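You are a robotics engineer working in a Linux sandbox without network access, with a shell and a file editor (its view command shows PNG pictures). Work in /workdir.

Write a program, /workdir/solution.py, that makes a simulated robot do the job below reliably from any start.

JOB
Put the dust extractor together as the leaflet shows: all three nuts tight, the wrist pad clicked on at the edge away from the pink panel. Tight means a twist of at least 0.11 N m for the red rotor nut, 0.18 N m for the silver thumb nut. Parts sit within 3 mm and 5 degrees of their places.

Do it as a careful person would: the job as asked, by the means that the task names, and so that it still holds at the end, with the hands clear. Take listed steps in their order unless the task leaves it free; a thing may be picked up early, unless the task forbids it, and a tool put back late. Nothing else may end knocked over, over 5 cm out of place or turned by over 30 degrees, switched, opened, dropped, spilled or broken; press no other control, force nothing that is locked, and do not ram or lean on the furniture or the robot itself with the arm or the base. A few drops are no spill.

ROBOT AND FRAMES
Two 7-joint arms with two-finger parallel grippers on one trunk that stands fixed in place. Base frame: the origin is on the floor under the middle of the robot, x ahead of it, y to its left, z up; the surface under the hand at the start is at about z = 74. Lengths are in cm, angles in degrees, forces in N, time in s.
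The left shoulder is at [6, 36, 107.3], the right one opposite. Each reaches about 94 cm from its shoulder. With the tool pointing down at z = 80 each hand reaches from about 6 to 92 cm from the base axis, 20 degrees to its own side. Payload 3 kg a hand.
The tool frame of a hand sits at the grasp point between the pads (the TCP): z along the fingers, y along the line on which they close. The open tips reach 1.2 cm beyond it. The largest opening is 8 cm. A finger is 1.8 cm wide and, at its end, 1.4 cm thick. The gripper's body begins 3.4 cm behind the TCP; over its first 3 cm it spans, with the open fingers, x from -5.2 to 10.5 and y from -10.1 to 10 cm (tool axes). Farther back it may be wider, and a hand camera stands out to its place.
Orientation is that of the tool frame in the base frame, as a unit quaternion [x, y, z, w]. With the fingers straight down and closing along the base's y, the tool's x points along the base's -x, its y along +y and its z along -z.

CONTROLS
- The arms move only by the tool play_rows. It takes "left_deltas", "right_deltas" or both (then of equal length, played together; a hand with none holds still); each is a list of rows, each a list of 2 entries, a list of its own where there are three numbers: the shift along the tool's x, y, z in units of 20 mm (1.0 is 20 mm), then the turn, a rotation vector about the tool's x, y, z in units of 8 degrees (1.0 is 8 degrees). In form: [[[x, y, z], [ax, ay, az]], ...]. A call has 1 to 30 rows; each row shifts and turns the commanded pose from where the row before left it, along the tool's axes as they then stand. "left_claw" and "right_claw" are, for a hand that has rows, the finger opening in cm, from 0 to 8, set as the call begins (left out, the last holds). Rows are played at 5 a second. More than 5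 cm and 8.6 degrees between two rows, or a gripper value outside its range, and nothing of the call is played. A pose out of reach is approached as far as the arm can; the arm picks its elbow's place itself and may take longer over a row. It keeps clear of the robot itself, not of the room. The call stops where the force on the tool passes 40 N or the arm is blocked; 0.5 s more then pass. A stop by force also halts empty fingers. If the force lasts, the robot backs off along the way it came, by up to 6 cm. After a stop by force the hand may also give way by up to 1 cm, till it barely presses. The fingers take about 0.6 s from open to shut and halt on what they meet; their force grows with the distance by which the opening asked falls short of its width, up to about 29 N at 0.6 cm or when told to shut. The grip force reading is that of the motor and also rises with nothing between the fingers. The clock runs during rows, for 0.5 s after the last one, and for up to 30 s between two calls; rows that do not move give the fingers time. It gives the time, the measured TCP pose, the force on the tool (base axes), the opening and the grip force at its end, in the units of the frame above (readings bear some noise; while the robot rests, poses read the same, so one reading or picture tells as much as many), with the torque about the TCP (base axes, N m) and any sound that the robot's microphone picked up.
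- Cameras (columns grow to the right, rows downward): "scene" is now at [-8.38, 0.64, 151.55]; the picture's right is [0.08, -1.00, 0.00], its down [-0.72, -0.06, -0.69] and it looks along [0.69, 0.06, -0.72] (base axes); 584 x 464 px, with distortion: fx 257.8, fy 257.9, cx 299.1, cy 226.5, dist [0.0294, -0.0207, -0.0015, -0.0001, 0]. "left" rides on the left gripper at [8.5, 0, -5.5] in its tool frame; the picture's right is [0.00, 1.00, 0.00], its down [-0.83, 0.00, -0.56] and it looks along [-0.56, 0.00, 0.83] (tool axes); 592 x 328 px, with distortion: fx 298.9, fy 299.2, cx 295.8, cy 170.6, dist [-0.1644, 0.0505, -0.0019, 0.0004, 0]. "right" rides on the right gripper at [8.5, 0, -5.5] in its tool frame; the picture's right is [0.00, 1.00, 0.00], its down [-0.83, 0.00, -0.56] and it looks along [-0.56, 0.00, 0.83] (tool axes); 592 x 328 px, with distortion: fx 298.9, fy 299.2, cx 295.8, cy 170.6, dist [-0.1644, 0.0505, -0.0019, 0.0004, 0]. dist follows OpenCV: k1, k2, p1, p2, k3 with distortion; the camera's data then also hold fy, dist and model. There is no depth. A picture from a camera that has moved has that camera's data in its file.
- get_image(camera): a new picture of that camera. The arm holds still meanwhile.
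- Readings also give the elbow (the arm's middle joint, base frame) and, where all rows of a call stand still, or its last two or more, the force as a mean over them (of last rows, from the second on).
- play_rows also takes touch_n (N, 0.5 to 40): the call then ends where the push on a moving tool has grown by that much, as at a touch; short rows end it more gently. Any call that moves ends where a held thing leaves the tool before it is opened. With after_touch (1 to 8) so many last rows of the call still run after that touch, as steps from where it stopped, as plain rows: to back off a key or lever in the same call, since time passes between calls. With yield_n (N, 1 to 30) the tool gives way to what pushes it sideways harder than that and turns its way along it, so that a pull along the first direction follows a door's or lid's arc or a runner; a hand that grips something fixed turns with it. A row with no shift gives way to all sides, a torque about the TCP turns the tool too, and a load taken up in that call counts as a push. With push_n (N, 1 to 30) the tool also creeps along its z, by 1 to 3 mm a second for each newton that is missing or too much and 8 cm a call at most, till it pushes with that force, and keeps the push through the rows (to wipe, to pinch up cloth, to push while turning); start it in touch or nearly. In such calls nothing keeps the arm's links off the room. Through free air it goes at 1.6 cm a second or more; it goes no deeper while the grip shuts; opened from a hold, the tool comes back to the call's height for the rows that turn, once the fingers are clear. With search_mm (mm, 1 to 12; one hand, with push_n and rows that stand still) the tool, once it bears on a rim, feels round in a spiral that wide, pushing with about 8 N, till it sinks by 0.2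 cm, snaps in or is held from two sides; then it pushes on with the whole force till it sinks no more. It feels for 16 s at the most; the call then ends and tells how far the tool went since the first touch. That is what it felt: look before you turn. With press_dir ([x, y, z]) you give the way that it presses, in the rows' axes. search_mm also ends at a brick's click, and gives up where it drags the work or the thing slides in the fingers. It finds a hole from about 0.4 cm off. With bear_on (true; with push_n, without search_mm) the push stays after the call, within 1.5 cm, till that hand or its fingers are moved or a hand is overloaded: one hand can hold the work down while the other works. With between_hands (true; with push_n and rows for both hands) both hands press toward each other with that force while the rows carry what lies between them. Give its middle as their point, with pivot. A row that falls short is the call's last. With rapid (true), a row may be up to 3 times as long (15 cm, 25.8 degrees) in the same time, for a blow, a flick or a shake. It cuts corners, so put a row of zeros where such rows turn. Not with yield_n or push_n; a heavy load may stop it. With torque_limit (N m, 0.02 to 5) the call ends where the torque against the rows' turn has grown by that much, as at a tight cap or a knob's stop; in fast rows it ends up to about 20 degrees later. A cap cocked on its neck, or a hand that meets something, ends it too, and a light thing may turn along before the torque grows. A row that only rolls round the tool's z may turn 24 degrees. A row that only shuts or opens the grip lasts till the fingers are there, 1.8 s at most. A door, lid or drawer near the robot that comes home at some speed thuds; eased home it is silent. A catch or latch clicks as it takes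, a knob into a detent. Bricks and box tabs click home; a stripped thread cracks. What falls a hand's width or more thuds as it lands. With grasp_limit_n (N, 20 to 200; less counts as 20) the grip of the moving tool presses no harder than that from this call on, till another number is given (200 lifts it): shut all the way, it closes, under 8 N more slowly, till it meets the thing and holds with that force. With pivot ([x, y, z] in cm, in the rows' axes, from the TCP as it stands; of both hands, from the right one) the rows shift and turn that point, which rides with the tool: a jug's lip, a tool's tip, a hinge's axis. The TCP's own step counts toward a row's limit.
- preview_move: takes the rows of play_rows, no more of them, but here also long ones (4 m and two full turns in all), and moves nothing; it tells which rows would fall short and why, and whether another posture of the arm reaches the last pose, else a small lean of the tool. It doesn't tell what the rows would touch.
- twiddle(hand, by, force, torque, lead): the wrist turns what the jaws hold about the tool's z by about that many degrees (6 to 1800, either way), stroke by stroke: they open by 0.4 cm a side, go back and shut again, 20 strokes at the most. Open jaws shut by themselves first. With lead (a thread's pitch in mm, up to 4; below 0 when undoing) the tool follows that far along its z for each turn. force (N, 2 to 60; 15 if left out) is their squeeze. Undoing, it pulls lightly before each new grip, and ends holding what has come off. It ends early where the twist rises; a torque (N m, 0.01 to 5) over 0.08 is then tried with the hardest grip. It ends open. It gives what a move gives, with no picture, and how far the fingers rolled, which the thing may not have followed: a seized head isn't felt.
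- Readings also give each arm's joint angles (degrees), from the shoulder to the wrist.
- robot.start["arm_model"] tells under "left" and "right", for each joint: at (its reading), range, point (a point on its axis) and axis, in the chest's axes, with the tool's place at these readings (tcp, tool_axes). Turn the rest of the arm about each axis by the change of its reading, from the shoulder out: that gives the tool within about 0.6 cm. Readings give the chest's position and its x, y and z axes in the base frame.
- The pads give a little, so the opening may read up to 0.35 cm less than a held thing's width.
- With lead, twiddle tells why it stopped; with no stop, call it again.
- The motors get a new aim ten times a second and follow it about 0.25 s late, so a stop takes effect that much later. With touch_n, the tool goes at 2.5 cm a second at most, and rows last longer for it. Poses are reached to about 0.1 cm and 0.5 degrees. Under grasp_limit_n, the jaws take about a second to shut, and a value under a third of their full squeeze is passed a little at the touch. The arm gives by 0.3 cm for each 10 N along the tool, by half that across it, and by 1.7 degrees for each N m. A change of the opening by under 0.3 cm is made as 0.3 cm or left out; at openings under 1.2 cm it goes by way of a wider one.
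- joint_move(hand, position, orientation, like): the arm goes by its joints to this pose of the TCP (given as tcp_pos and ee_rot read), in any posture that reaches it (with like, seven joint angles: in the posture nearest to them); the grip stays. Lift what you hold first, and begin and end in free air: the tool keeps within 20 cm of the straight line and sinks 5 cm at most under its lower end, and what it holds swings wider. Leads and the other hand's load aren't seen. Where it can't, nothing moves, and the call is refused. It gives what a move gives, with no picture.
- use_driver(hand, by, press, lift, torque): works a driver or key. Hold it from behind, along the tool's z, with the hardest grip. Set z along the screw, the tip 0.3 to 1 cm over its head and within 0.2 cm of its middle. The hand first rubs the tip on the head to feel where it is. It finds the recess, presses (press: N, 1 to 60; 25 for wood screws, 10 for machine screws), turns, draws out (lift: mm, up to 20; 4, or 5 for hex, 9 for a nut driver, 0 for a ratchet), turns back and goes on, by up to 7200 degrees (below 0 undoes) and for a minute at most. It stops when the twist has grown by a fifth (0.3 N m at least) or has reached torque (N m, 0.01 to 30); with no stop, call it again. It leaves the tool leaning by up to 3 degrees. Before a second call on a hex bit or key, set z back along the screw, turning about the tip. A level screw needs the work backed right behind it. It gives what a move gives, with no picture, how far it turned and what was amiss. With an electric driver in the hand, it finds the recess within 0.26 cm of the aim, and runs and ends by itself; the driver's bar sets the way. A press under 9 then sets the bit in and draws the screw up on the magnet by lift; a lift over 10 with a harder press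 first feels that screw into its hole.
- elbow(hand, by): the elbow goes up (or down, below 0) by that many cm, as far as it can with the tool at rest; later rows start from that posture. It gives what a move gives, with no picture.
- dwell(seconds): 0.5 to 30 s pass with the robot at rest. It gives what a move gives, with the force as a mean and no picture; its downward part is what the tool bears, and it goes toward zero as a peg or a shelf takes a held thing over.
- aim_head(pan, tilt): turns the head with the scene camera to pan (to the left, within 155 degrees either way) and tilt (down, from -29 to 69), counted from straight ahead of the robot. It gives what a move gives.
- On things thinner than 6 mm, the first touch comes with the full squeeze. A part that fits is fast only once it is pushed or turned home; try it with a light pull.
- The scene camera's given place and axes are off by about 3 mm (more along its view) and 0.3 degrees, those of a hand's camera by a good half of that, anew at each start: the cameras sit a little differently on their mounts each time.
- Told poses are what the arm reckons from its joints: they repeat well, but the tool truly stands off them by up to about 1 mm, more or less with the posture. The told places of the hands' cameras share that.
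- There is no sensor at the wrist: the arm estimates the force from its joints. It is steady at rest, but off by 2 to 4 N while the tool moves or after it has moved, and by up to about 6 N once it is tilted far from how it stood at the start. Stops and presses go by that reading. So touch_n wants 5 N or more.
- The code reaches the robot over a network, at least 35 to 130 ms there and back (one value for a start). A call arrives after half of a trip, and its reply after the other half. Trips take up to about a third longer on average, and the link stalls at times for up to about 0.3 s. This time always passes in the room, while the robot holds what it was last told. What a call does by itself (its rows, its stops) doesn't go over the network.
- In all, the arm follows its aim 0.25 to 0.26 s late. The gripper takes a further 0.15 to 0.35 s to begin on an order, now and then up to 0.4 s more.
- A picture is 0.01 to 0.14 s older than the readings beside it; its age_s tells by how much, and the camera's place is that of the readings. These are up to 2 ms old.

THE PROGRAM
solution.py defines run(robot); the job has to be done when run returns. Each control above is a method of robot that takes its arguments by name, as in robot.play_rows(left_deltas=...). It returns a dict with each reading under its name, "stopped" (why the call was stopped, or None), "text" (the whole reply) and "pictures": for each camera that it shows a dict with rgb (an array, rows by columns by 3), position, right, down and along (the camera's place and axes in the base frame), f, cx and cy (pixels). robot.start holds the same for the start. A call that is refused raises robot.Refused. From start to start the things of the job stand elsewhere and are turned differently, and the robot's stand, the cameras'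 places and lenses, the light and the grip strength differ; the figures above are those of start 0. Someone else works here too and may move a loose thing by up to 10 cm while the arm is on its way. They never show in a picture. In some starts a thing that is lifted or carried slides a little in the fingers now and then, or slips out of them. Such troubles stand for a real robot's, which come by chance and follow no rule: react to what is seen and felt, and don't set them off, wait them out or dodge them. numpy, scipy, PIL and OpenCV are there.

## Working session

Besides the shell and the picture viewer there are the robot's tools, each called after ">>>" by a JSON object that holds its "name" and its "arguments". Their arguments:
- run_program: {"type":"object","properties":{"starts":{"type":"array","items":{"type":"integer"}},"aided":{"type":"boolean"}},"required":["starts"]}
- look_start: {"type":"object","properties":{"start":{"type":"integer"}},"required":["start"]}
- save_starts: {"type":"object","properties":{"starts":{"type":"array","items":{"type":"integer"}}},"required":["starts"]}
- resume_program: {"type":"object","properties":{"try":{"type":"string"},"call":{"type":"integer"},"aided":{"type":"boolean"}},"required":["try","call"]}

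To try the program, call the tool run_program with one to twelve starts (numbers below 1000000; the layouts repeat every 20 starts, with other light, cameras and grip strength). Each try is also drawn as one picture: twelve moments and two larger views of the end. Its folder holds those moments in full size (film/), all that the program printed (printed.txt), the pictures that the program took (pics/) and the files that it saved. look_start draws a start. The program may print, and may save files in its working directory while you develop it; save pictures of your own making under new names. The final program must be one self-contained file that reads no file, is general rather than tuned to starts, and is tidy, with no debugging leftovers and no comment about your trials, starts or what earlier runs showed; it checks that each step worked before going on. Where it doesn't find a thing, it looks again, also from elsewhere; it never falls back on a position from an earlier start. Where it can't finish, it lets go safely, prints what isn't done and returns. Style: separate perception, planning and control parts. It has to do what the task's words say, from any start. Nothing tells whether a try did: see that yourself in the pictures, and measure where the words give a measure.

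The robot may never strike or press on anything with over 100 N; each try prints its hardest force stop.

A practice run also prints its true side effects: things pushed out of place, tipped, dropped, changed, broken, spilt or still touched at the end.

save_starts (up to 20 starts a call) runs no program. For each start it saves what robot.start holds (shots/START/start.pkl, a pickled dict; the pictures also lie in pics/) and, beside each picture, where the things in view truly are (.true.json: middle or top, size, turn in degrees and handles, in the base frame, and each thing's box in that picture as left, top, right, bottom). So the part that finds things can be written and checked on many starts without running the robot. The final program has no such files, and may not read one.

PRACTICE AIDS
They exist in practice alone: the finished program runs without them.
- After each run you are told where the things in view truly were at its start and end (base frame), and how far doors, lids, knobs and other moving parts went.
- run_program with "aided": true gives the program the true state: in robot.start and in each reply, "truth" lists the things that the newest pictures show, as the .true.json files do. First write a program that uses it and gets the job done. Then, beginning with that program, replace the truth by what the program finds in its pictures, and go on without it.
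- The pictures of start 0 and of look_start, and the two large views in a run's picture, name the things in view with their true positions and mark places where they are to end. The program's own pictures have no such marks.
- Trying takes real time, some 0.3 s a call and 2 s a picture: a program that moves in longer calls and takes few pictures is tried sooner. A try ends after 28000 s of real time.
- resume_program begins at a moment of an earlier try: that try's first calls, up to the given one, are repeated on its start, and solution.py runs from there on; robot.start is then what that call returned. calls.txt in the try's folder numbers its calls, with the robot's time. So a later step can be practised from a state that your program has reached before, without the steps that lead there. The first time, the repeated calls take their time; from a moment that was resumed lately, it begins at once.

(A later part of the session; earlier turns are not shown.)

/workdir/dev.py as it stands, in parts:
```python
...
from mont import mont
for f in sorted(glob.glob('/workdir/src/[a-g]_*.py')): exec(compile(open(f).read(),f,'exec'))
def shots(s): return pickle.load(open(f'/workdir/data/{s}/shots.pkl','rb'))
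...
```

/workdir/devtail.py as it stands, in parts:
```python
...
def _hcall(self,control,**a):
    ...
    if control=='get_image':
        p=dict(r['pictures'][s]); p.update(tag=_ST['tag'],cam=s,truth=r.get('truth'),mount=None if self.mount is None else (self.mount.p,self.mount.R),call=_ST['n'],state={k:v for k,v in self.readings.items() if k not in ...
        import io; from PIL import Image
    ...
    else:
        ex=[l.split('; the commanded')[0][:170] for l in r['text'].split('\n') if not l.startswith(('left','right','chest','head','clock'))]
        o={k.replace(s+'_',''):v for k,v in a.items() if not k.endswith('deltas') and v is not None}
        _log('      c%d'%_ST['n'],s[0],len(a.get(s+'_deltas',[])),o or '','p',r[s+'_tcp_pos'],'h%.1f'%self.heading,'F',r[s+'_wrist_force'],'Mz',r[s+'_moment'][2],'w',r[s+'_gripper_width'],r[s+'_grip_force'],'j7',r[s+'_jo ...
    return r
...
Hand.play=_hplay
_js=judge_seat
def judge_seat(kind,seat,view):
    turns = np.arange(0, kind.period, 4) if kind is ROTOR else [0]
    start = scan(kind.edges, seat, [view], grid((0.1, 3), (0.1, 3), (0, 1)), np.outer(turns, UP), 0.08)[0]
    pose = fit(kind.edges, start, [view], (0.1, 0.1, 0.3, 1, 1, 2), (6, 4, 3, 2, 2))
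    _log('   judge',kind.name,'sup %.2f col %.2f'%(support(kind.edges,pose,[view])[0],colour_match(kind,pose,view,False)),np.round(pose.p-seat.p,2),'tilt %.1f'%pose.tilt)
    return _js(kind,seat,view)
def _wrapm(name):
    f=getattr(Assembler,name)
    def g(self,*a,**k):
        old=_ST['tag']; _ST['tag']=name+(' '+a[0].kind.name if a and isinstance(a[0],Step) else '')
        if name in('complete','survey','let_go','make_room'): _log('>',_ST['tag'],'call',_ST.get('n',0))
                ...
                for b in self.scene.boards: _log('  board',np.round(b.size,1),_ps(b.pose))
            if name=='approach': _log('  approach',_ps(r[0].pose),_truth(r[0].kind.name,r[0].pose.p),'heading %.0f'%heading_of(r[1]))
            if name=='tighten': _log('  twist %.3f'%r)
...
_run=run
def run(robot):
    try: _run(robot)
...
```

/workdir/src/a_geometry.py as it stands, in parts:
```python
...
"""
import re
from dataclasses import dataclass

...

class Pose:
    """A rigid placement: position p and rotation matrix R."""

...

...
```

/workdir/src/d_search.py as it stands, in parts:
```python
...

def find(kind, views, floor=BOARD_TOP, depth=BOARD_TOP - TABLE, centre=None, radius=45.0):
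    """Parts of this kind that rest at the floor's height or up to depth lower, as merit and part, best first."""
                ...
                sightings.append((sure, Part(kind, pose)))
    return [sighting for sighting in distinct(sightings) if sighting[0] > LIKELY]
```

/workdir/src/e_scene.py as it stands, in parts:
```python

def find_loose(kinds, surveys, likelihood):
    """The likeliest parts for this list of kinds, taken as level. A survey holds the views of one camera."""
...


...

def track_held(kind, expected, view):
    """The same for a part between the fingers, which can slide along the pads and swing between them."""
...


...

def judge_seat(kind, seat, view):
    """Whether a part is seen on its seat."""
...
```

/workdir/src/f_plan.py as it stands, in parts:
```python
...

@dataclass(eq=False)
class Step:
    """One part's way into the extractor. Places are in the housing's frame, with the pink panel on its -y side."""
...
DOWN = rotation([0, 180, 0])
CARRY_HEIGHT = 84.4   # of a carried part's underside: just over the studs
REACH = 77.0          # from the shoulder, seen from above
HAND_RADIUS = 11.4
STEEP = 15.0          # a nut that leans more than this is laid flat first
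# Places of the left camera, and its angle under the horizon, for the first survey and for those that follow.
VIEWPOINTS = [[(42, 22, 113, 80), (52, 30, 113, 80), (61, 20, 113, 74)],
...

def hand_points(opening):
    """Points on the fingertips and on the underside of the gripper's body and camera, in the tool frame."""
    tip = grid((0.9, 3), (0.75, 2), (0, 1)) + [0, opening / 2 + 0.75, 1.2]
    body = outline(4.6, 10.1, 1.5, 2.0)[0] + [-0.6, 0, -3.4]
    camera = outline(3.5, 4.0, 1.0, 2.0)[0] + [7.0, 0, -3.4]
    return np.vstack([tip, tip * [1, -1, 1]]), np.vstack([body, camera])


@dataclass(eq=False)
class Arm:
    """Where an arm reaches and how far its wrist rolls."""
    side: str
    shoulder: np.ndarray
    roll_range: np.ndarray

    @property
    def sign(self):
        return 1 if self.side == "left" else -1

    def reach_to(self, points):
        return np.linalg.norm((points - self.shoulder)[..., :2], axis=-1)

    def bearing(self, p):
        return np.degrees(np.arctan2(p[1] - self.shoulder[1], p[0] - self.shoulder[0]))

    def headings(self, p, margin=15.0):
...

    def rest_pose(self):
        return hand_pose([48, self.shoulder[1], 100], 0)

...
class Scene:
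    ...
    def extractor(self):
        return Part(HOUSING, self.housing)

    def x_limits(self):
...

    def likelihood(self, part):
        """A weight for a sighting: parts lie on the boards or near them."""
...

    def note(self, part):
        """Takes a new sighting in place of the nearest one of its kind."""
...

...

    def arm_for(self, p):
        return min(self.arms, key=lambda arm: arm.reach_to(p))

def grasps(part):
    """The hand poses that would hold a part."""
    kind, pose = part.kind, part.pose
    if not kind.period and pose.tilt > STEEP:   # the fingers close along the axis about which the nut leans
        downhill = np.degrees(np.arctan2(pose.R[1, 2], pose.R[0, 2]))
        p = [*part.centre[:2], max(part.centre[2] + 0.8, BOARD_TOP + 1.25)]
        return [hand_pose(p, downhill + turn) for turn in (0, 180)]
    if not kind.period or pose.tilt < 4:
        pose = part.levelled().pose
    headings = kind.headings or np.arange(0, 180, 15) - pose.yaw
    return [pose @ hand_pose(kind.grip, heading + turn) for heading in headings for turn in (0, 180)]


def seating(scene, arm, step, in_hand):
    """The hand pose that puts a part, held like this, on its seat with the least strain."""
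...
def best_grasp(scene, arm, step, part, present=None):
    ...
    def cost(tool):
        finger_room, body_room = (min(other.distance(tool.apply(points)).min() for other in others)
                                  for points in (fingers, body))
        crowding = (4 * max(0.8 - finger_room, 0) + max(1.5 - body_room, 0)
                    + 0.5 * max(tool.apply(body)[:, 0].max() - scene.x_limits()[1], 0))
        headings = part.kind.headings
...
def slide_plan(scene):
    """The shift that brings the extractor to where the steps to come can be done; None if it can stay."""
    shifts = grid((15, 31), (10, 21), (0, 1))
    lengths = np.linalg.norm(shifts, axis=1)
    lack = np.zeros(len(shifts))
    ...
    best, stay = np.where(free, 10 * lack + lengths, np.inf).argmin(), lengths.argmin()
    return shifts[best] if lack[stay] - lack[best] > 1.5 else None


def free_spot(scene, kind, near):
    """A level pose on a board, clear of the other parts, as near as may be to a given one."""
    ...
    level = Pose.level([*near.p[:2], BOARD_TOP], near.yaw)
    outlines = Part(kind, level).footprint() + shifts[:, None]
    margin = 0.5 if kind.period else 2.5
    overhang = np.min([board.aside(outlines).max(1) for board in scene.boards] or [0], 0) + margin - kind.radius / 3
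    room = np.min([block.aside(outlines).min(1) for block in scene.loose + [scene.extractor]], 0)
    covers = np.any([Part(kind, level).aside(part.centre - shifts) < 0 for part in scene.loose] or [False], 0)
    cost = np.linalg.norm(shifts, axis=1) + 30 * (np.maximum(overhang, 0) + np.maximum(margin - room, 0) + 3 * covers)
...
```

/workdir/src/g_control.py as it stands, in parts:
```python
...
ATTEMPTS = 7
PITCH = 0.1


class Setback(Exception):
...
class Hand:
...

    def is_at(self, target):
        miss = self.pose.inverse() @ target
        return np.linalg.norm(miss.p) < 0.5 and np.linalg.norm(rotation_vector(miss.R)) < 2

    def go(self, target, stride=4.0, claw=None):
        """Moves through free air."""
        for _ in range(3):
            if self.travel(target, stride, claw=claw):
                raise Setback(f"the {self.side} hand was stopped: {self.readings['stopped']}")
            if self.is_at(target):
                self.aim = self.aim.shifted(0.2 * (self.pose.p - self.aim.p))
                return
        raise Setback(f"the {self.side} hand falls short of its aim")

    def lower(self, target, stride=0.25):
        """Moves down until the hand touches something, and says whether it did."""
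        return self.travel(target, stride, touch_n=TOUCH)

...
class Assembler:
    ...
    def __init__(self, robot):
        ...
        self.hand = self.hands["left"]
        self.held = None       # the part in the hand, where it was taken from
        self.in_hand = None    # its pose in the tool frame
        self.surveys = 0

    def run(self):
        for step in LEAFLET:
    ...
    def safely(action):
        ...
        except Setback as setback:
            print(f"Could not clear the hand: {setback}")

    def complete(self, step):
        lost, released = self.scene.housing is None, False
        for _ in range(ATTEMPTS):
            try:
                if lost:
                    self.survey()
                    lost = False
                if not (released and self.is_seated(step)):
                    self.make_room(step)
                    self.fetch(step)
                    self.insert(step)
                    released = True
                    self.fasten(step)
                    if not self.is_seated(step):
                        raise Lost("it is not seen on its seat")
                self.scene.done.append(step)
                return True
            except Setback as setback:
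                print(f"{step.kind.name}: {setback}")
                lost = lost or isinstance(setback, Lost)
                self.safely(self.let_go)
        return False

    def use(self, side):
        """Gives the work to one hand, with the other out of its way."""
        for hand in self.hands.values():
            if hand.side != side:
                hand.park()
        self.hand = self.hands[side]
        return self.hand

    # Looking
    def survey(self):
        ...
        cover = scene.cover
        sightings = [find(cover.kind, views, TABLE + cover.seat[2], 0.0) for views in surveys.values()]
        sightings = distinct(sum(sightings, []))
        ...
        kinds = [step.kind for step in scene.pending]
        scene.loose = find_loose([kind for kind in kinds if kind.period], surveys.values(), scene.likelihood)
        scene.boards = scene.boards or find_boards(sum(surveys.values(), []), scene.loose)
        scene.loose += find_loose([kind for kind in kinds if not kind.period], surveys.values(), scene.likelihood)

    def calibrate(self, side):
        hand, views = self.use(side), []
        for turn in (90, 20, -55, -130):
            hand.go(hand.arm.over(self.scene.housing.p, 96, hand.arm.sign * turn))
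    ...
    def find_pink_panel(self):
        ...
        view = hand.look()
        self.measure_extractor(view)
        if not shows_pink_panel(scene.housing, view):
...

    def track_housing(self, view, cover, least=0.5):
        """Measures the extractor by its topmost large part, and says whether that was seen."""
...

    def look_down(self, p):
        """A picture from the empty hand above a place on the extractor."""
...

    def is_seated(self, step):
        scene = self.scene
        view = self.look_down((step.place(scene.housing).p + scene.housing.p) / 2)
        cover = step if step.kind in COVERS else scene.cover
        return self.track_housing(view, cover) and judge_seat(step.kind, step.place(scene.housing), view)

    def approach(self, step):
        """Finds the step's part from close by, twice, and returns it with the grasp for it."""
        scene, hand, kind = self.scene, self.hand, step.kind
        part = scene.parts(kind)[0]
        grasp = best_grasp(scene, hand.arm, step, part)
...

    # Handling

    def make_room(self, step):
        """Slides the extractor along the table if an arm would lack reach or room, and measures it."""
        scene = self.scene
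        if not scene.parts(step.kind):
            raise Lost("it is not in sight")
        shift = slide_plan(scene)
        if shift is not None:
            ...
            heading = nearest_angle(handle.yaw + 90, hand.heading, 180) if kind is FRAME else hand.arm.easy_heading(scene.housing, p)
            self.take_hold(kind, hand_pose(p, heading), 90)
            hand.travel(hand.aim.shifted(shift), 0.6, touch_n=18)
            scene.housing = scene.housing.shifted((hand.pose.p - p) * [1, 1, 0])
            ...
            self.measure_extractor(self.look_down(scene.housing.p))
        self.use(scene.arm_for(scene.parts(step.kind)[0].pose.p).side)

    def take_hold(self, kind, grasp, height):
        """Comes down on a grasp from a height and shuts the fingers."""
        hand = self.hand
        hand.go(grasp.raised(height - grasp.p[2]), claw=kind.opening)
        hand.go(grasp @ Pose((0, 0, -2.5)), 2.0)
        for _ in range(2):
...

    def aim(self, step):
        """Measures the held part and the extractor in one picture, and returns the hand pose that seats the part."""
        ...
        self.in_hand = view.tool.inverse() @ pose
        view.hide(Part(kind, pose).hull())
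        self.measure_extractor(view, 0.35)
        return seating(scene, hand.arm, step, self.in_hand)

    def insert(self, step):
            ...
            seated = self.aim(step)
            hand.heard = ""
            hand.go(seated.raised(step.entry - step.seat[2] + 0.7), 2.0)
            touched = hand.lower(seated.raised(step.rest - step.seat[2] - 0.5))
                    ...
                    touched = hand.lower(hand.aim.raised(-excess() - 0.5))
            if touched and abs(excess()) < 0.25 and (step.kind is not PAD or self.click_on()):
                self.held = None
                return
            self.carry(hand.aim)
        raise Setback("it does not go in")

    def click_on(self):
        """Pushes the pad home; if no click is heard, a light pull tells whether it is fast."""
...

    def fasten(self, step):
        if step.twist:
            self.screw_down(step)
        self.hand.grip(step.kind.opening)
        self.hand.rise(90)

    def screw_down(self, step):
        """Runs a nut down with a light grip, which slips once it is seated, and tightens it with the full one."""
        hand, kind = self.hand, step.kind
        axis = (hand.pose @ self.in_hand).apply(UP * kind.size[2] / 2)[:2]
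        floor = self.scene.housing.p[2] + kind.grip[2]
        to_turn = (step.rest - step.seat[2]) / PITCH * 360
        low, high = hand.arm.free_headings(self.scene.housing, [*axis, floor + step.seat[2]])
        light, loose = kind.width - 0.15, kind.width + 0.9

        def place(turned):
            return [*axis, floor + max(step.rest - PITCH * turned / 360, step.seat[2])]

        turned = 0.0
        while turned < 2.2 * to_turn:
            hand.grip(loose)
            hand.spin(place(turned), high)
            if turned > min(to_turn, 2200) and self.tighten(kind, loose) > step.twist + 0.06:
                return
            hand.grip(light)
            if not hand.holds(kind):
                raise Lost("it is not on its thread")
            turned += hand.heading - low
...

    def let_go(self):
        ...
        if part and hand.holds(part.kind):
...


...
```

View /workdir/v/a.png

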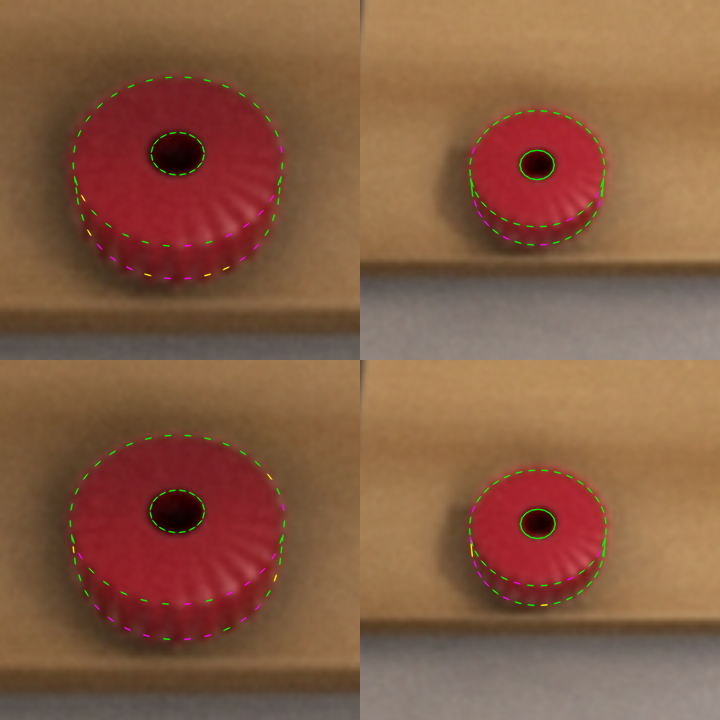

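```bash
cd /workdir && python3 - <<'E'
def sub(f,a,b,n=1):
    s=open(f).read(); assert s.count(a)==n,(f,a,s.count(a)); open(f,'w').write(s.replace(a,b))
def between(f,a,b,new):
    s=open(f).read(); i=s.index(a); j=s.index(b,i); open(f,'w').write(s[:i]+new+s[j:])
a='src/a_geometry.py'
sub(a,'''class Pose:''','''def beyond(vector, length):
    """What is left of a vector when that length is taken off it."""
    return unit(vector) * max(np.linalg.norm(vector) - length, 0)


class Pose:''')
sub(a,'''1, 1)))



''','''1, 1)))


''')
f='src/f_plan.py'
between(f,'def hand_points','@dataclass(eq=False)\nclass Arm','''def hand_points(opening):
    """Points on the fingertips and on the underside of the gripper's body and camera, in the tool frame."""
    tip = grid((0.9, 3), (0.75, 2), (0, 1)) + [0, opening / 2 + 0.75, 1.2]
    body = grid((4.6, 7), (10.1, 13), (0, 1)) + [-0.6, 0, -3.4]
    camera = grid((2.6, 4), (3.3, 5), (0, 1)) + [7.9, 0, -3.4]
    return np.vstack([tip, tip * [1, -1, 1]]), np.vstack([body, camera])


class Extractor(Block):
    """The room that the extractor takes up, as far as it is built."""

    def __init__(self, pose, cover):
        super().__init__(HOUSING.size, pose)
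        self.deck, self.well, middle = {HOUSING: (4.55, 6.05, (0, 0, 1.7, 3.3)), FRAME: (7.35, -9, (0, 0, 0, 0)),
                                        GRILLE: (7.7, -9, (0, -0.5, 0.9, 9.0))}[cover]
        self.posts = [(STUD_X, 0, 0.8, 9.3), (-STUD_X, 0, 0.8, 9.3), middle]

    def distance(self, points):
        x, y, z = np.moveaxis(self.pose.inverse().apply(points), -1, 0)
        body = np.max([self.aside(points), z - self.deck, self.well - np.hypot(x, y)], 0)
        posts = [np.maximum(np.hypot(x - at_x, y - at_y) - radius, z - top) for at_x, at_y, radius, top in self.posts]
        return np.min([body] + posts, 0)


''')
sub(f,'''        return Part(HOUSING, self.housing)
''','''        return Extractor(self.housing, self.cover.kind)
''')
sub(f,'''CARRY_HEIGHT = 84.4 ''','''CARRY_HEIGHT = 84.8 ''')
sub(f,'''    def rest_pose(self):''','''    def facing(self, p, z, turn):
        """The hand turned that far from its easiest heading, with its camera on a place."""
        return self.over(p - rotation([0, 0, self.bearing(p) + turn]) @ [0.45 * (z - p[2]) - 4, 0, 0], z, turn)

    def rest_pose(self):''')
between(f,'''    def note(self, part):''','''    def arm_for''','''    def twins(self, part):
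        """The other parts of its kind, loose or fitted."""
        fitted = [Part(step.kind, step.place(self.housing)) for step in self.done]
        return [other for other in self.loose + fitted if other.kind is part.kind and other is not part]

''')
between(f,'def grasps(part)','def seating','''def grasps(part):
    """The hand poses that would hold a part."""
    kind, pose = part.kind, part.pose
    if not kind.period and pose.tilt > STEEP:   # the fingers close along the axis about which the nut leans
        downhill = np.degrees(np.arctan2(pose.R[1, 2], pose.R[0, 2]))
        p = [*part.centre[:2], max(part.centre[2] + 0.8, BOARD_TOP + 1.35)]
        return [hand_pose(p, downhill + turn) for turn in (0, 180)]
    headings = kind.headings or np.arange(0, 180, 15) - pose.yaw
    return [pose @ hand_pose(kind.grip, heading + turn) for heading in headings for turn in (0, 180)]


''')
sub(f,'''                                  for points in (fingers, body))
''','''                                  for points in (fingers, body))
        body_room = min(body_room, tool.apply(body)[:, 2].min() - BOARD_TOP)
''')
sub(f,'''    shifts = grid((15, 31), (10, 21), (0, 1))
''','''    if any(scene.extractor.aside(part.centre) < 0 for part in scene.loose):
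        return None
    shifts = grid((15, 31), (10, 21), (0, 1))
''')
sub(f,'''lack[best] > 1.5''','''lack[best] > 2.5''')

d='src/d_search.py'
between(d,'def find(kind','    return [sighting for sighting in distinct','''def find(kind, views, floors=(BOARD_TOP,), depth=BOARD_TOP - TABLE, centre=None, radius=45.0):
    """Parts of this kind that rest at a floor's height or up to depth lower, as merit and part, best first."""
    sightings = []
    for floor, first in itertools.product(floors, views):
        ordered = [first] + [view for view in views if view is not first]
        for rough in candidates(kind, first, floor, 3 if kind.period else 10, centre, radius):
            known = any(sure > 0.6 and part.pose.gap(rough) < 1 for sure, part in sightings)
            if not known and colour_match(kind, rough, first) > 0.02:
                sure, pose = settle(kind, rough, ordered, depth)
                sightings.append((sure, Part(kind, pose)))
''')
sub(a,'import re\n','import itertools\nimport re\n')
e='src/e_scene.py'
between(e,'def judge_seat','\n\n\n' if False else 'pose.tilt < 4','''def refine(part, views):
    """A part's pose from several views. A part that is nearly level is taken to lie flat, on a floor if one is near."""
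    kind = part.kind
    part = Part(kind, fit(kind.edges, part.pose, views, (0.4, 0.4, 0.3, 4, 4, 2), (6, 4, 3, 2, 2)))
    if part.pose.tilt > (3 if kind.period else 6):
        return part.pose
    pose = part.levelled().pose
    drop = min((pose.p[2] - floor for floor in (TABLE, BOARD_TOP)), key=abs)
    pose = pose.raised(-drop if abs(drop) < 0.35 else 0)
    return fit(kind.edges, pose, views, (0.4, 0.4, 0.01, 0.01, 0.01, 2), (4, 3, 2, 2))


def judge_seat(kind, seat, view, play):
    """Whether a part is seen on its seat, or no more than play above it."""
    turns = np.arange(0, kind.period, 4) if kind is ROTOR else [0]
    shifts = grid((0.1, 3), (0.1, 3), (play / 2, 4)) + UP * play / 2
    start = scan(kind.edges, seat, [view], shifts, np.outer(turns, UP), 0.08)[0]
    pose = fit(kind.edges, start, [view], (0.1, 0.1, 0.3, 1, 1, 2), (6, 4, 3, 2, 2))
    sure = support(kind.edges, pose, [view])[0] * colour_match(kind, pose, view, loose=False)
    return sure > 0.35 and pose.gap(seat) < 0.3 and -0.4 < pose.p[2] - seat.p[2] < play + 0.4 and ''')

g='src/g_control.py'
between(g,'''    def is_at(self''','''    def lower(''','''    def is_at(self, target):
        miss = self.pose.inverse() @ target
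        return np.linalg.norm(miss.p) < 0.5 and np.linalg.norm(rotation_vector(miss.R)) < 2

    def go(self, target, stride=4.0, claw=None, within=0.5):
        """Moves through free air. A miss that the joints' play does not explain is an error of the aim."""
        for _ in range(3):
            if self.travel(target, stride, claw=claw):
                raise Setback(f"the {self.side} hand was stopped: {self.readings['stopped']}")
            miss = self.aim.inverse() @ self.pose
            self.aim = self.aim @ Pose(beyond(miss.p, 0.05), rotation(beyond(rotation_vector(miss.R), 0.25)))
            if self.is_at(target) and self.pose.gap(target) < within:
                break
        if not self.is_at(target):
            raise Setback(f"the {self.side} hand falls short of its aim")

''')
sub(g,'''        self.held = None       # the part in the hand, where it was taken from
        self.in_hand = None    # its pose in the tool frame
        self.surveys = 0
''','''        self.held = None       # the part in the hand, where it was taken from
        self.in_hand = None    # its pose in the tool frame
        self.surveys = 0
        self.lost = True       # whether the table has to be surveyed
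''')
between(g,'''    def complete(self''','''    def use(self''','''    def complete(self, step):
        for _ in range(ATTEMPTS):
            try:
                self.attempt(step)
                return True
            except Setback as setback:
                print(f"{step.kind.name}: {setback}")
                self.lost = self.lost or isinstance(setback, Lost)
                self.safely(self.let_go)
        return False

    def attempt(self, step):
        scene, kind = self.scene, step.kind
        if self.lost:
            self.survey()
        part = scene.parts(kind)[0]
        fitted = scene.extractor.aside(part.centre) < 0 and self.is_seated(step)
        if not fitted:
            self.make_room(step)
            self.fetch(step)
            self.insert(step)
        elif step.rest > step.seat[2]:
            self.take_again(step)
        if self.held:
            self.fasten(step)
            if not self.is_seated(step):
                raise Setback("it is not seen on its seat")
        scene.loose.remove(part)
        scene.done.append(step)

''')
sub(g,'''find(cover.kind, views, TABLE + cover.seat[2], 0.0)''','''find(cover.kind, views, [TABLE + cover.seat[2]], 0.0)''')
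sub(g,'''surveys.values(), scene.likelihood)

    def calibrate''','''surveys.values(), scene.likelihood)
        for kind in kinds:   # what was not seen on the table is looked for on the extractor
            if len(scene.parts(kind)) < kinds.count(kind):
                scene.loose.append(Part(kind, scene.housing.raised(HOUSING.size[2])))
        self.lost = False

    def calibrate''')
sub(g,'''        return self.track_housing(view, cover) and judge_seat(step.kind, step.place(scene.housing), view)''',
'''        return (self.track_housing(view, cover)
                and judge_seat(step.kind, step.place(scene.housing), view, step.rest - step.seat[2]))''')
between(g,'''    def approach(self''','''    # Handling''','''    def locate(self, part):
        """Looks from several sides at the place where a part was last seen, and moves it to where it is found."""
        scene, hand, kind = self.scene, self.hand, part.kind
        floors = np.arange(BOARD_TOP, max(part.pose.p[2], BOARD_TOP) + 1, 1.6)
        target = np.array([*part.centre[:2], floors.mean()])
        height, views = target[2] + 15, []
        hand.rise(height)
        for turn in (45, -45) if len(floors) == 1 else (70, 0, -70):
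            hand.go(hand.arm.facing(target, height, hand.arm.sign * turn), claw=7.0)
            views.append(hand.look())
        sightings = [(sure, found) for sure, found in find(kind, views, floors, 1.6, target, 11)
                     if all(np.linalg.norm(twin.centre - found.centre) > 1 for twin in scene.twins(part))]
        if not sightings:
            scene.refuted.append(Part(kind, part.pose))
            raise Lost("it is not where it was")
        found = min((found for sure, found in sightings if sure > 0.8 * sightings[0][0]),
                    key=lambda found: found.pose.gap(part.pose))
        part.pose = refine(found, views)
        if kind is GRILLE:
            part.pose = with_pegs_ahead(part.pose, max(views, key=lambda view: view.shows(part)))
        return views

    def approach(self, step, part):
        """Finds a part, checks it once more from just above, and returns the grasp for it."""
        scene, hand = self.scene, self.hand
        views = self.locate(part)
        grasp = best_grasp(scene, hand.arm, step, part)
        above = grasp @ Pose((0, 0, -5.5))
        hand.go(above.raised(max(hand.aim.p[2] - above.p[2], 0)), claw=part.kind.opening)
        hand.go(above, 3.0)
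        near = hand.look()
        part.pose = refine(part, views + [near])
        if merit(part.kind, part.pose, [near]) < LIKELY:
            raise Setback("it has moved")
        return best_grasp(scene, hand.arm, step, part, grasp)

''')
sub(g,'''        if not scene.parts(step.kind):
            raise Lost("it is not in sight")
''','')
sub(g,'''            self.take_hold(kind, hand_pose(p, heading), 90)
''','''            hand.go(hand_pose([*p[:2], 90], heading), claw=kind.opening)
            self.take_hold(kind, hand_pose(p, heading))
''')
sub(g,'''        self.use(scene.arm_for(scene.parts(step.kind)[0].pose.p).side)
''','''        part = scene.parts(step.kind)[0]
        self.use(scene.arm_for(part.pose.p).side)
        if step.kind is GRILLE:   # it will hide the extractor from the camera
            self.track_housing(self.look_down(scene.housing.p), scene.cover)
''')
between(g,'''    def take_hold(self''','''    def aim(self''','''    def take_hold(self, kind, grasp):
        """Comes down on a grasp and shuts the fingers."""
        hand = self.hand
        hand.go(grasp @ Pose((0, 0, -2.2)), 2.0)
        for _ in range(2):
            hand.lower(grasp, 0.3)
            if hand.pose.p[2] < grasp.p[2] + 0.25:
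                break
        else:
            raise Setback("the fingers came down on something")
        hand.grip(0)
        if not hand.holds(kind):
            raise Setback("the fingers did not get it")

    def fetch(self, step):
        hand, part = self.hand, self.scene.parts(step.kind)[0]
        grasp = self.approach(step, part)
        self.take_hold(part.kind, grasp)
        self.held, self.in_hand = part, grasp.inverse() @ part.pose
        if self.in_hand.tilt < 180 - STEEP:
            raise Setback("it leans and is laid flat first")
        hand.go(hand.aim @ Pose((0, 0, -1.5)), 0.5)
        self.carry(hand.aim)

    def take_again(self, step):
        """Takes hold of a part that is in its place but may not be fast."""
        scene, hand, kind = self.scene, self.hand, step.kind
        self.in_hand = hand_pose(kind.grip, 0).inverse()
        grasp = seating(scene, hand.arm, step, self.in_hand).raised(step.rest - step.seat[2])
        hand.go(grasp.raised(90 - grasp.p[2]), claw=kind.opening)
        self.take_hold(kind, grasp)
        self.held = scene.parts(kind)[0]

    def carry(self, tool):
        """Takes the held part to above a hand pose, at a height that clears the studs."""
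        lowest = Part(self.held.kind, tool @ self.in_hand).hull()[:, 2].min()
        self.hand.go(tool.raised(CARRY_HEIGHT - lowest), 2.5)
        self.check_grip()

    def check_grip(self):
        if not self.hand.holds(self.held.kind):
            raise Setback("it slipped out of the fingers")

''')
sub(g,'''        view.hide(Part(kind, pose).hull())
        self.measure_extractor(view, 0.35)
''','''        if kind is not GRILLE:
            view.hide(Part(kind, pose).hull())
            self.measure_extractor(view, 0.35)
''')
sub(g,'''0.7), 2.0)''','''0.7), 2.0, within=0.09)''')
sub(g,'''            hand.heard = ""
''','')
sub(g,'''            if touched and abs(excess()) < 0.25 and (step.kind is not PAD or self.click_on()):
                self.held = None
                return
''','''            if touched and abs(excess()) < 0.25:
                return
''')
between(g,'''    def click_on(self''','''    def screw_down''','''    def fasten(self, step):
        """Makes the held part fast if it needs that, and lets go of it."""
        if step.kind is PAD:
            self.click_on()
        self.held.pose, self.held = step.place(self.scene.housing), None
        if step.twist:
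            self.screw_down(step)
        self.hand.grip(step.kind.opening)
        self.hand.rise(90)

    def click_on(self):
        """Pushes the pad home; if no click is heard, a light pull tells whether it is fast."""
        hand = self.hand
        for force in (24, 30, 36):
            if force <= 30:
                hand.play([STILL] * 5, push_n=force)
            else:
                hand.play([STILL] * 3, push_n=1)
                hand.travel(hand.aim.raised(-1.6), 0.1, touch_n=force)
            if re.search("snap|click", hand.heard):
                return
        hand.play([STILL] * 3, push_n=1)
        start = hand.aim
        if not (hand.travel(start.raised(0.8), 0.15, touch_n=TOUCH) and hand.pose.p[2] < start.p[2] + 0.5):
            raise Setback("it does not click on")

''')
sub(g,'''        self.take_hold(part.kind, grasp)
''','''        self.take_hold(part.kind, grasp)
        hand.heard = ""
''')
sub(g,'''raise Lost("it is not on its thread")''','''raise Setback("it is not on its thread")''')
between(g,'''    def let_go(self''','''        hand.grip(min(''','''    def let_go(self):
        """Leaves the hand empty and high, with what it held laid down on a board."""
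        hand, part, self.held = self.hand, self.held, None
        if part:
            try:
                if hand.holds(part.kind):
                    self.lay_down(part)
            finally:
                part.pose = hand.pose @ self.in_hand
''')
sub(g,'''        hand.rise(92)


def run''','''        hand.rise(92)

    def lay_down(self, part):
        hand = self.hand
        spot = free_spot(self.scene, part)
        tool = hand_pose(spot.apply(part.kind.grip), heading_of(part.pose @ self.in_hand.inverse()))
        near = hand.pose.gap(tool) < 6 and hand.pose.p[2] < tool.p[2] + 1
        hand.rise(tool.p[2] + 4 if near else CARRY_HEIGHT + part.kind.grip[2] + 1)
        hand.go(tool.raised(hand.aim.p[2] - tool.p[2]), 2.5)
        hand.go(tool.raised(2.5), 2.0)
        hand.lower(tool.raised(-0.4))


def run''')
between(f,'def free_spot','    outlines =','''def free_spot(scene, part):
    """A level pose on a board, clear of the other parts, as near as may be to where a part was."""
    kind, others = part.kind, [other for other in scene.loose if other is not part]
    shifts = grid((30, 61), (30, 61), (0, 1))
    level = Pose.level([*part.pose.p[:2], BOARD_TOP], part.pose.yaw)
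''')
sub(f,'''for block in scene.loose + [scene.extractor]], 0)''','''for block in others + [scene.extractor]], 0)''')
sub(f,'''aside(part.centre - shifts) < 0 for part in scene.loose]''','''aside(other.centre - shifts) < 0 for other in others]''')
E
sed -n '/def attempt/,/def use/p' src/g_control.py | head -3; ./mk
```

```text
    def attempt(self, step):
        scene, kind = self.scene, step.kind
        if self.lost:
```

```bash
cd /workdir && cat > ed.py <<'E'
def sub(f,a,b,n=1):
    s=open(f).read(); assert s.count(a)==n,(f,a,s.count(a)); open(f,'w').write(s.replace(a,b))
def between(f,a,b,new):
    s=open(f).read(); i=s.index(a); j=s.index(b,i); open(f,'w').write(s[:i]+new+s[j:])
a,b,c,d,e,f,g=['/workdir/src/'+n+'.py' for n in 'a_geometry b_models c_view d_search e_scene f_plan g_control'.split()]
t='/workdir/devtail.py'
E
python3 - <<'E'
from ed import *
sub(g,'''        for kind in kinds:   # what was not seen on the table is looked for on the extractor
            if len(scene.parts(kind)) < kinds.count(kind):
                scene.loose.append(Part(kind, scene.housing.raised(HOUSING.size[2])))
''','')
sub(g,'''        part = scene.parts(kind)[0]
        fitted =''','''        part = scene.next_part(kind)
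        fitted =''')
sub(g,'''            self.make_room(step)
            self.fetch(step)
''','''            self.make_room(part)
            self.fetch(step, part)
''')
sub(g,'''            self.take_again(step)
''','''            self.take_again(step, part)
''')
sub(g,'''    def take_again(self, step):''','''    def take_again(self, step, part):''')
sub(g,'''        hand.go(grasp.raised(90 - grasp.p[2]), claw=kind.opening)
        self.take_hold(kind, grasp)
        self.held = scene.parts(kind)[0]
''','''        self.take_hold(kind, grasp, 90 - grasp.p[2])
        self.held = part
''')
sub(g,'''    def fetch(self, step):
        hand, part = self.hand, self.scene.parts(step.kind)[0]
        grasp = self.approach(step, part)
        self.take_hold(part.kind, grasp)
        hand.heard = ""
''','''    def fetch(self, step, part):
        hand, grasp = self.hand, self.approach(step, part)
        self.take_hold(part.kind, grasp, HOVER)
''')
sub(g,'''    def take_hold(self, kind, grasp):
        """Comes down on a grasp and shuts the fingers."""
        hand = self.hand
''','''    def take_hold(self, kind, grasp, height):
        """Comes down on a grasp from that far above it and shuts the fingers."""
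        hand, hand.heard = self.hand, ""
        hand.go(grasp @ Pose((0, 0, -height)), claw=kind.opening)
'''.replace('''        hand, hand.heard = self.hand, ""
''','''        hand = self.hand
        hand.heard = ""
'''))
sub(g,'''            hand.go(hand_pose([*p[:2], 90], heading), claw=kind.opening)
            self.take_hold(kind, hand_pose(p, heading))
''','''            self.take_hold(kind, hand_pose(p, heading), 90 - p[2])
''')
sub(g,'''    def make_room(self, step):''','''    def make_room(self, part):''')
sub(g,'''        part = scene.parts(step.kind)[0]
        self.use(scene.arm_for(part.pose.p).side)
        if step.kind is GRILLE:''','''        self.use(scene.arm_for(part.pose.p).side)
        if part.kind is GRILLE:''')
sub(g,'''        views = self.locate(part)
''','''        expected, views = part.pose, self.locate(part)
        if np.linalg.norm(part.pose.p - expected.p) > 2 and slide_plan(scene) is not None:
            raise Setback("the hand needs more room for it")
''')
sub(g,'''Pose((0, 0, -5.5))''','''Pose((0, 0, -HOVER))''')
sub(g,'''PITCH = 0.1
''','''PITCH = 0.1
HOVER = 5.5
''')
between(g,'''    def is_seated(self''','''    def locate(self''','''    def is_seated(self, step):
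        scene = self.scene
        view = self.look_down((step.place(scene.housing).p + scene.housing.p) / 2)
        housing = track_extractor(scene.housing, step if step.kind in COVERS else scene.cover, view)
        seated = housing is not None and judge_seat(step.kind, step.place(housing), view, step.rest - step.seat[2])
        if seated:
            scene.housing = housing
        return seated

''')
between(g,'''    def track_housing(self''','''    def look_down''','''    def measure_extractor(self, view):
        housing = track_extractor(self.scene.housing, self.scene.cover, view)
        if housing is None:
            raise Lost("the housing has moved")
        self.scene.housing = housing

''')
sub(g,'''self.measure_extractor(view, 0.35)''','''self.measure_extractor(view)''')
sub(g,'''        if part.kind is GRILLE:   # it will hide the extractor from the camera
            self.track_housing(self.look_down(scene.housing.p), scene.cover)
''','''        if part.kind is GRILLE and scene.extractor.aside(part.centre) > 7:   # once held, it hides the extractor
            self.measure_extractor(self.look_down(scene.housing.p))
''')
sub(e,'''def track_held(''','''def track_extractor(housing, cover, view):
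    """The housing's pose, measured by the topmost large part on it; None if that is not seen."""
    pose, share = track_level(cover.kind, cover.place(housing), view)
    return Pose.level(pose.p - UP * cover.seat[2], pose.yaw) if share > LIKELY else None


def track_held(''')
between(g,'''    def let_go(self''','''def run(robot)''','''    def let_go(self):
        """Leaves the hand empty and high, with what it held laid down, on a board if it can get there."""
        hand, part, self.held = self.hand, self.held, None
        if part:
            if hand.holds(part.kind):
                self.safely(lambda: self.carry_back(part))
            if hand.holds(part.kind):
                hand.lower(hand.aim.raised(TABLE + part.kind.grip[2] - hand.aim.p[2]))
            part.pose = hand.pose @ self.in_hand
        hand.grip(min(hand.reading("gripper_width") + 1.5, 8.0))
        hand.rise(92)

    def carry_back(self, part):
        """Takes the held part to just above a free spot."""
        hand, spot = self.hand, free_spot(self.scene, part)
        tool = hand_pose(spot.apply(part.kind.grip), heading_of(part.pose @ self.in_hand.inverse()))
        near = hand.pose.gap(tool) < 6 and hand.pose.p[2] < tool.p[2] + 1
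        hand.rise(tool.p[2] + 4 if near else CARRY_HEIGHT + part.kind.grip[2] + 1)
        hand.go(tool.raised(hand.aim.p[2] - tool.p[2]), 2.5)
        hand.go(tool.raised(2.5), 2.0)


''')
sub(g,'''            print(f"Could not clear the hand: {setback}")''','''            print(f"While clearing the hand: {setback}")''')
sub(f,'''    def likelihood(self''','''    def next_part(self, kind):
        """The part to take next. One that was not seen on the table is looked for on the extractor."""
        if len(self.parts(kind)) < sum(step.kind is kind for step in self.pending):
            self.loose.insert(0, Part(kind, self.housing.raised(HOUSING.size[2])))
        return self.parts(kind)[0]

    def likelihood(self''')
sub(f,'''STEEP = 15.0          # a nut that leans more than this is laid flat first
''','')
sub(e,'''def find_loose(''','''STEEP = 8.0   # a nut that seems to lean less than this lies flat


def find_loose(''')
sub(e,'''(3 if kind.period else 6)''','''(3 if kind.period else STEEP)''')
sub(f,'''        body_room = min(body_room, tool.apply(body)[:, 2].min() - BOARD_TOP)
''','''        body_room = min(body_room, tool.apply(body)[:, 2].min() - BOARD_TOP)
        tips = tool.apply(fingers)
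        finger_room = min([finger_room, tips[:, 2].min() - TABLE + 0.7]
                          + [board.distance(tips).min() + 0.7 for board in scene.boards])
''')
# dev
between(t,'_js=judge_seat','def _wrapm','''_js=judge_seat
def judge_seat(kind,seat,view,play):
    global fit
    o=fit; got=[]
    fit=lambda *a,**k:(got.append(o(*a,**k)),got[-1])[1]
    r=_js(kind,seat,view,play); fit=o; pose=got[-1]
    _log('   judge',kind.name,'sup %.2f col %.2f'%(support(kind.edges,pose,[view])[0],colour_match(kind,pose,view,False)),np.round(pose.p-seat.p,2),'tilt %.1f'%pose.tilt)
    return r
''')
sub(t,'''if a and isinstance(a[0],Step) else''','''if a and isinstance(a[0],(Step,Part)) else''')
sub(t,'''            if name=='approach': _log('  approach',_ps(r[0].pose),_truth(r[0].kind.name,r[0].pose.p),'heading %.0f'%heading_of(r[1]))''',
'''            if name=='approach': _log('  approach',_ps(a[1].pose),_truth(a[1].kind.name,a[1].pose.p),'heading %.0f'%heading_of(r))
            if name=='locate': _log('  located',_ps(a[0].pose),_truth(a[0].kind.name,a[0].pose.p))''')
sub(t,' approach ',' approach locate ')
sub(t,"""'h%.1f'%self.heading,""","""'h%.1f'%heading_of(self.pose),""")
sub(t,"""if not l.startswith(('left','right','chest','head','clock'))""","""if not l.startswith(('left','right','chest','head','clock','stops so'))""")
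sub(t,"""p.update(tag=_ST['tag'],""","""p.update(tag=_ST['tag'],housing=_ST.get('housing',lambda:None)(),""")
sub(t,"""        old=_ST['tag'];""","""        _ST['housing']=lambda:None if self.scene.housing is None else (self.scene.housing.p,self.scene.housing.R,len(self.scene.done))
        old=_ST['tag'];""")
E
cat > x2.py <<'E'
# dev harness: drop chosen parts on purpose to practise the recovery
def run(robot):
    global ATTEMPTS, LEAFLET
    seed=int(abs(robot.start['left_tcp_pos'][0]*100+robot.start['right_tcp_pos'][2]*1000))+SEED
    rng=np.random.default_rng(seed)
    import os
    start=int(re.findall(r'start(\d+)',os.getcwd())[-1]) if re.findall(r'start(\d+)',os.getcwd()) else seed
    _log('cwd',os.getcwd(),start)
    plan=PLANS[start%len(PLANS)]
    keep={0,1} if set(plan)<={0,1} else set(range(2,max(plan)+1))-({3,4} if min(plan)>4 else set())-({6,7} if min(plan)>7 else set())
    steps=list(LEAFLET); drops={steps[i]:NDROPS for i in plan}
    LEAFLET[:]=[s for i,s in enumerate(steps) if i in keep]; ATTEMPTS=NDROPS+5
    Assembler.screw_down=lambda self,step:None
    aim=Assembler.aim
    def dropping(self,step):
        if drops.get(step,0)>0:
            drops[step]-=1; hand=self.hand
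            goal=seating(self.scene,hand.arm,step,self.in_hand); back=hand.pose.p-goal.p; back[2]=0
            if np.linalg.norm(back)<12: back=rotation([0,0,rng.uniform(-40,40)])@(hand.arm.rest_pose().p-goal.p)*[1,1,0]
            dist=rng.uniform(0,0.3) if rng.random()<0.2 else rng.uniform(0,11+step.kind.radius)
            self.carry(goal.shifted(unit(back)*(dist+2.5)))
            hand.play([STILL]+hand.rows_to(hand.aim.shifted(-unit(back)*2.5),2.6)+[STILL]*2,step.kind.opening) if dist>0.3 else (self.carry(goal),hand.grip(step.kind.opening))
            hand.grip(0); _log('DROP',step.kind.name,'dist %.1f'%dist)
            self.check_grip()
        return aim(self,step)
    Assembler.aim=dropping
    try: Assembler(robot).run()
    except Exception: _log(_tb.format_exc()); raise
    finally: _pk.dump(_SHOTS,open('shots.pkl','wb'))
SEED=0; NDROPS=4
PLANS=[(0,1),(2,3),(5,6),(1,),(3,4),(6,8),(8,)]
E
./mk x2.py
```

```text
(no output)
```

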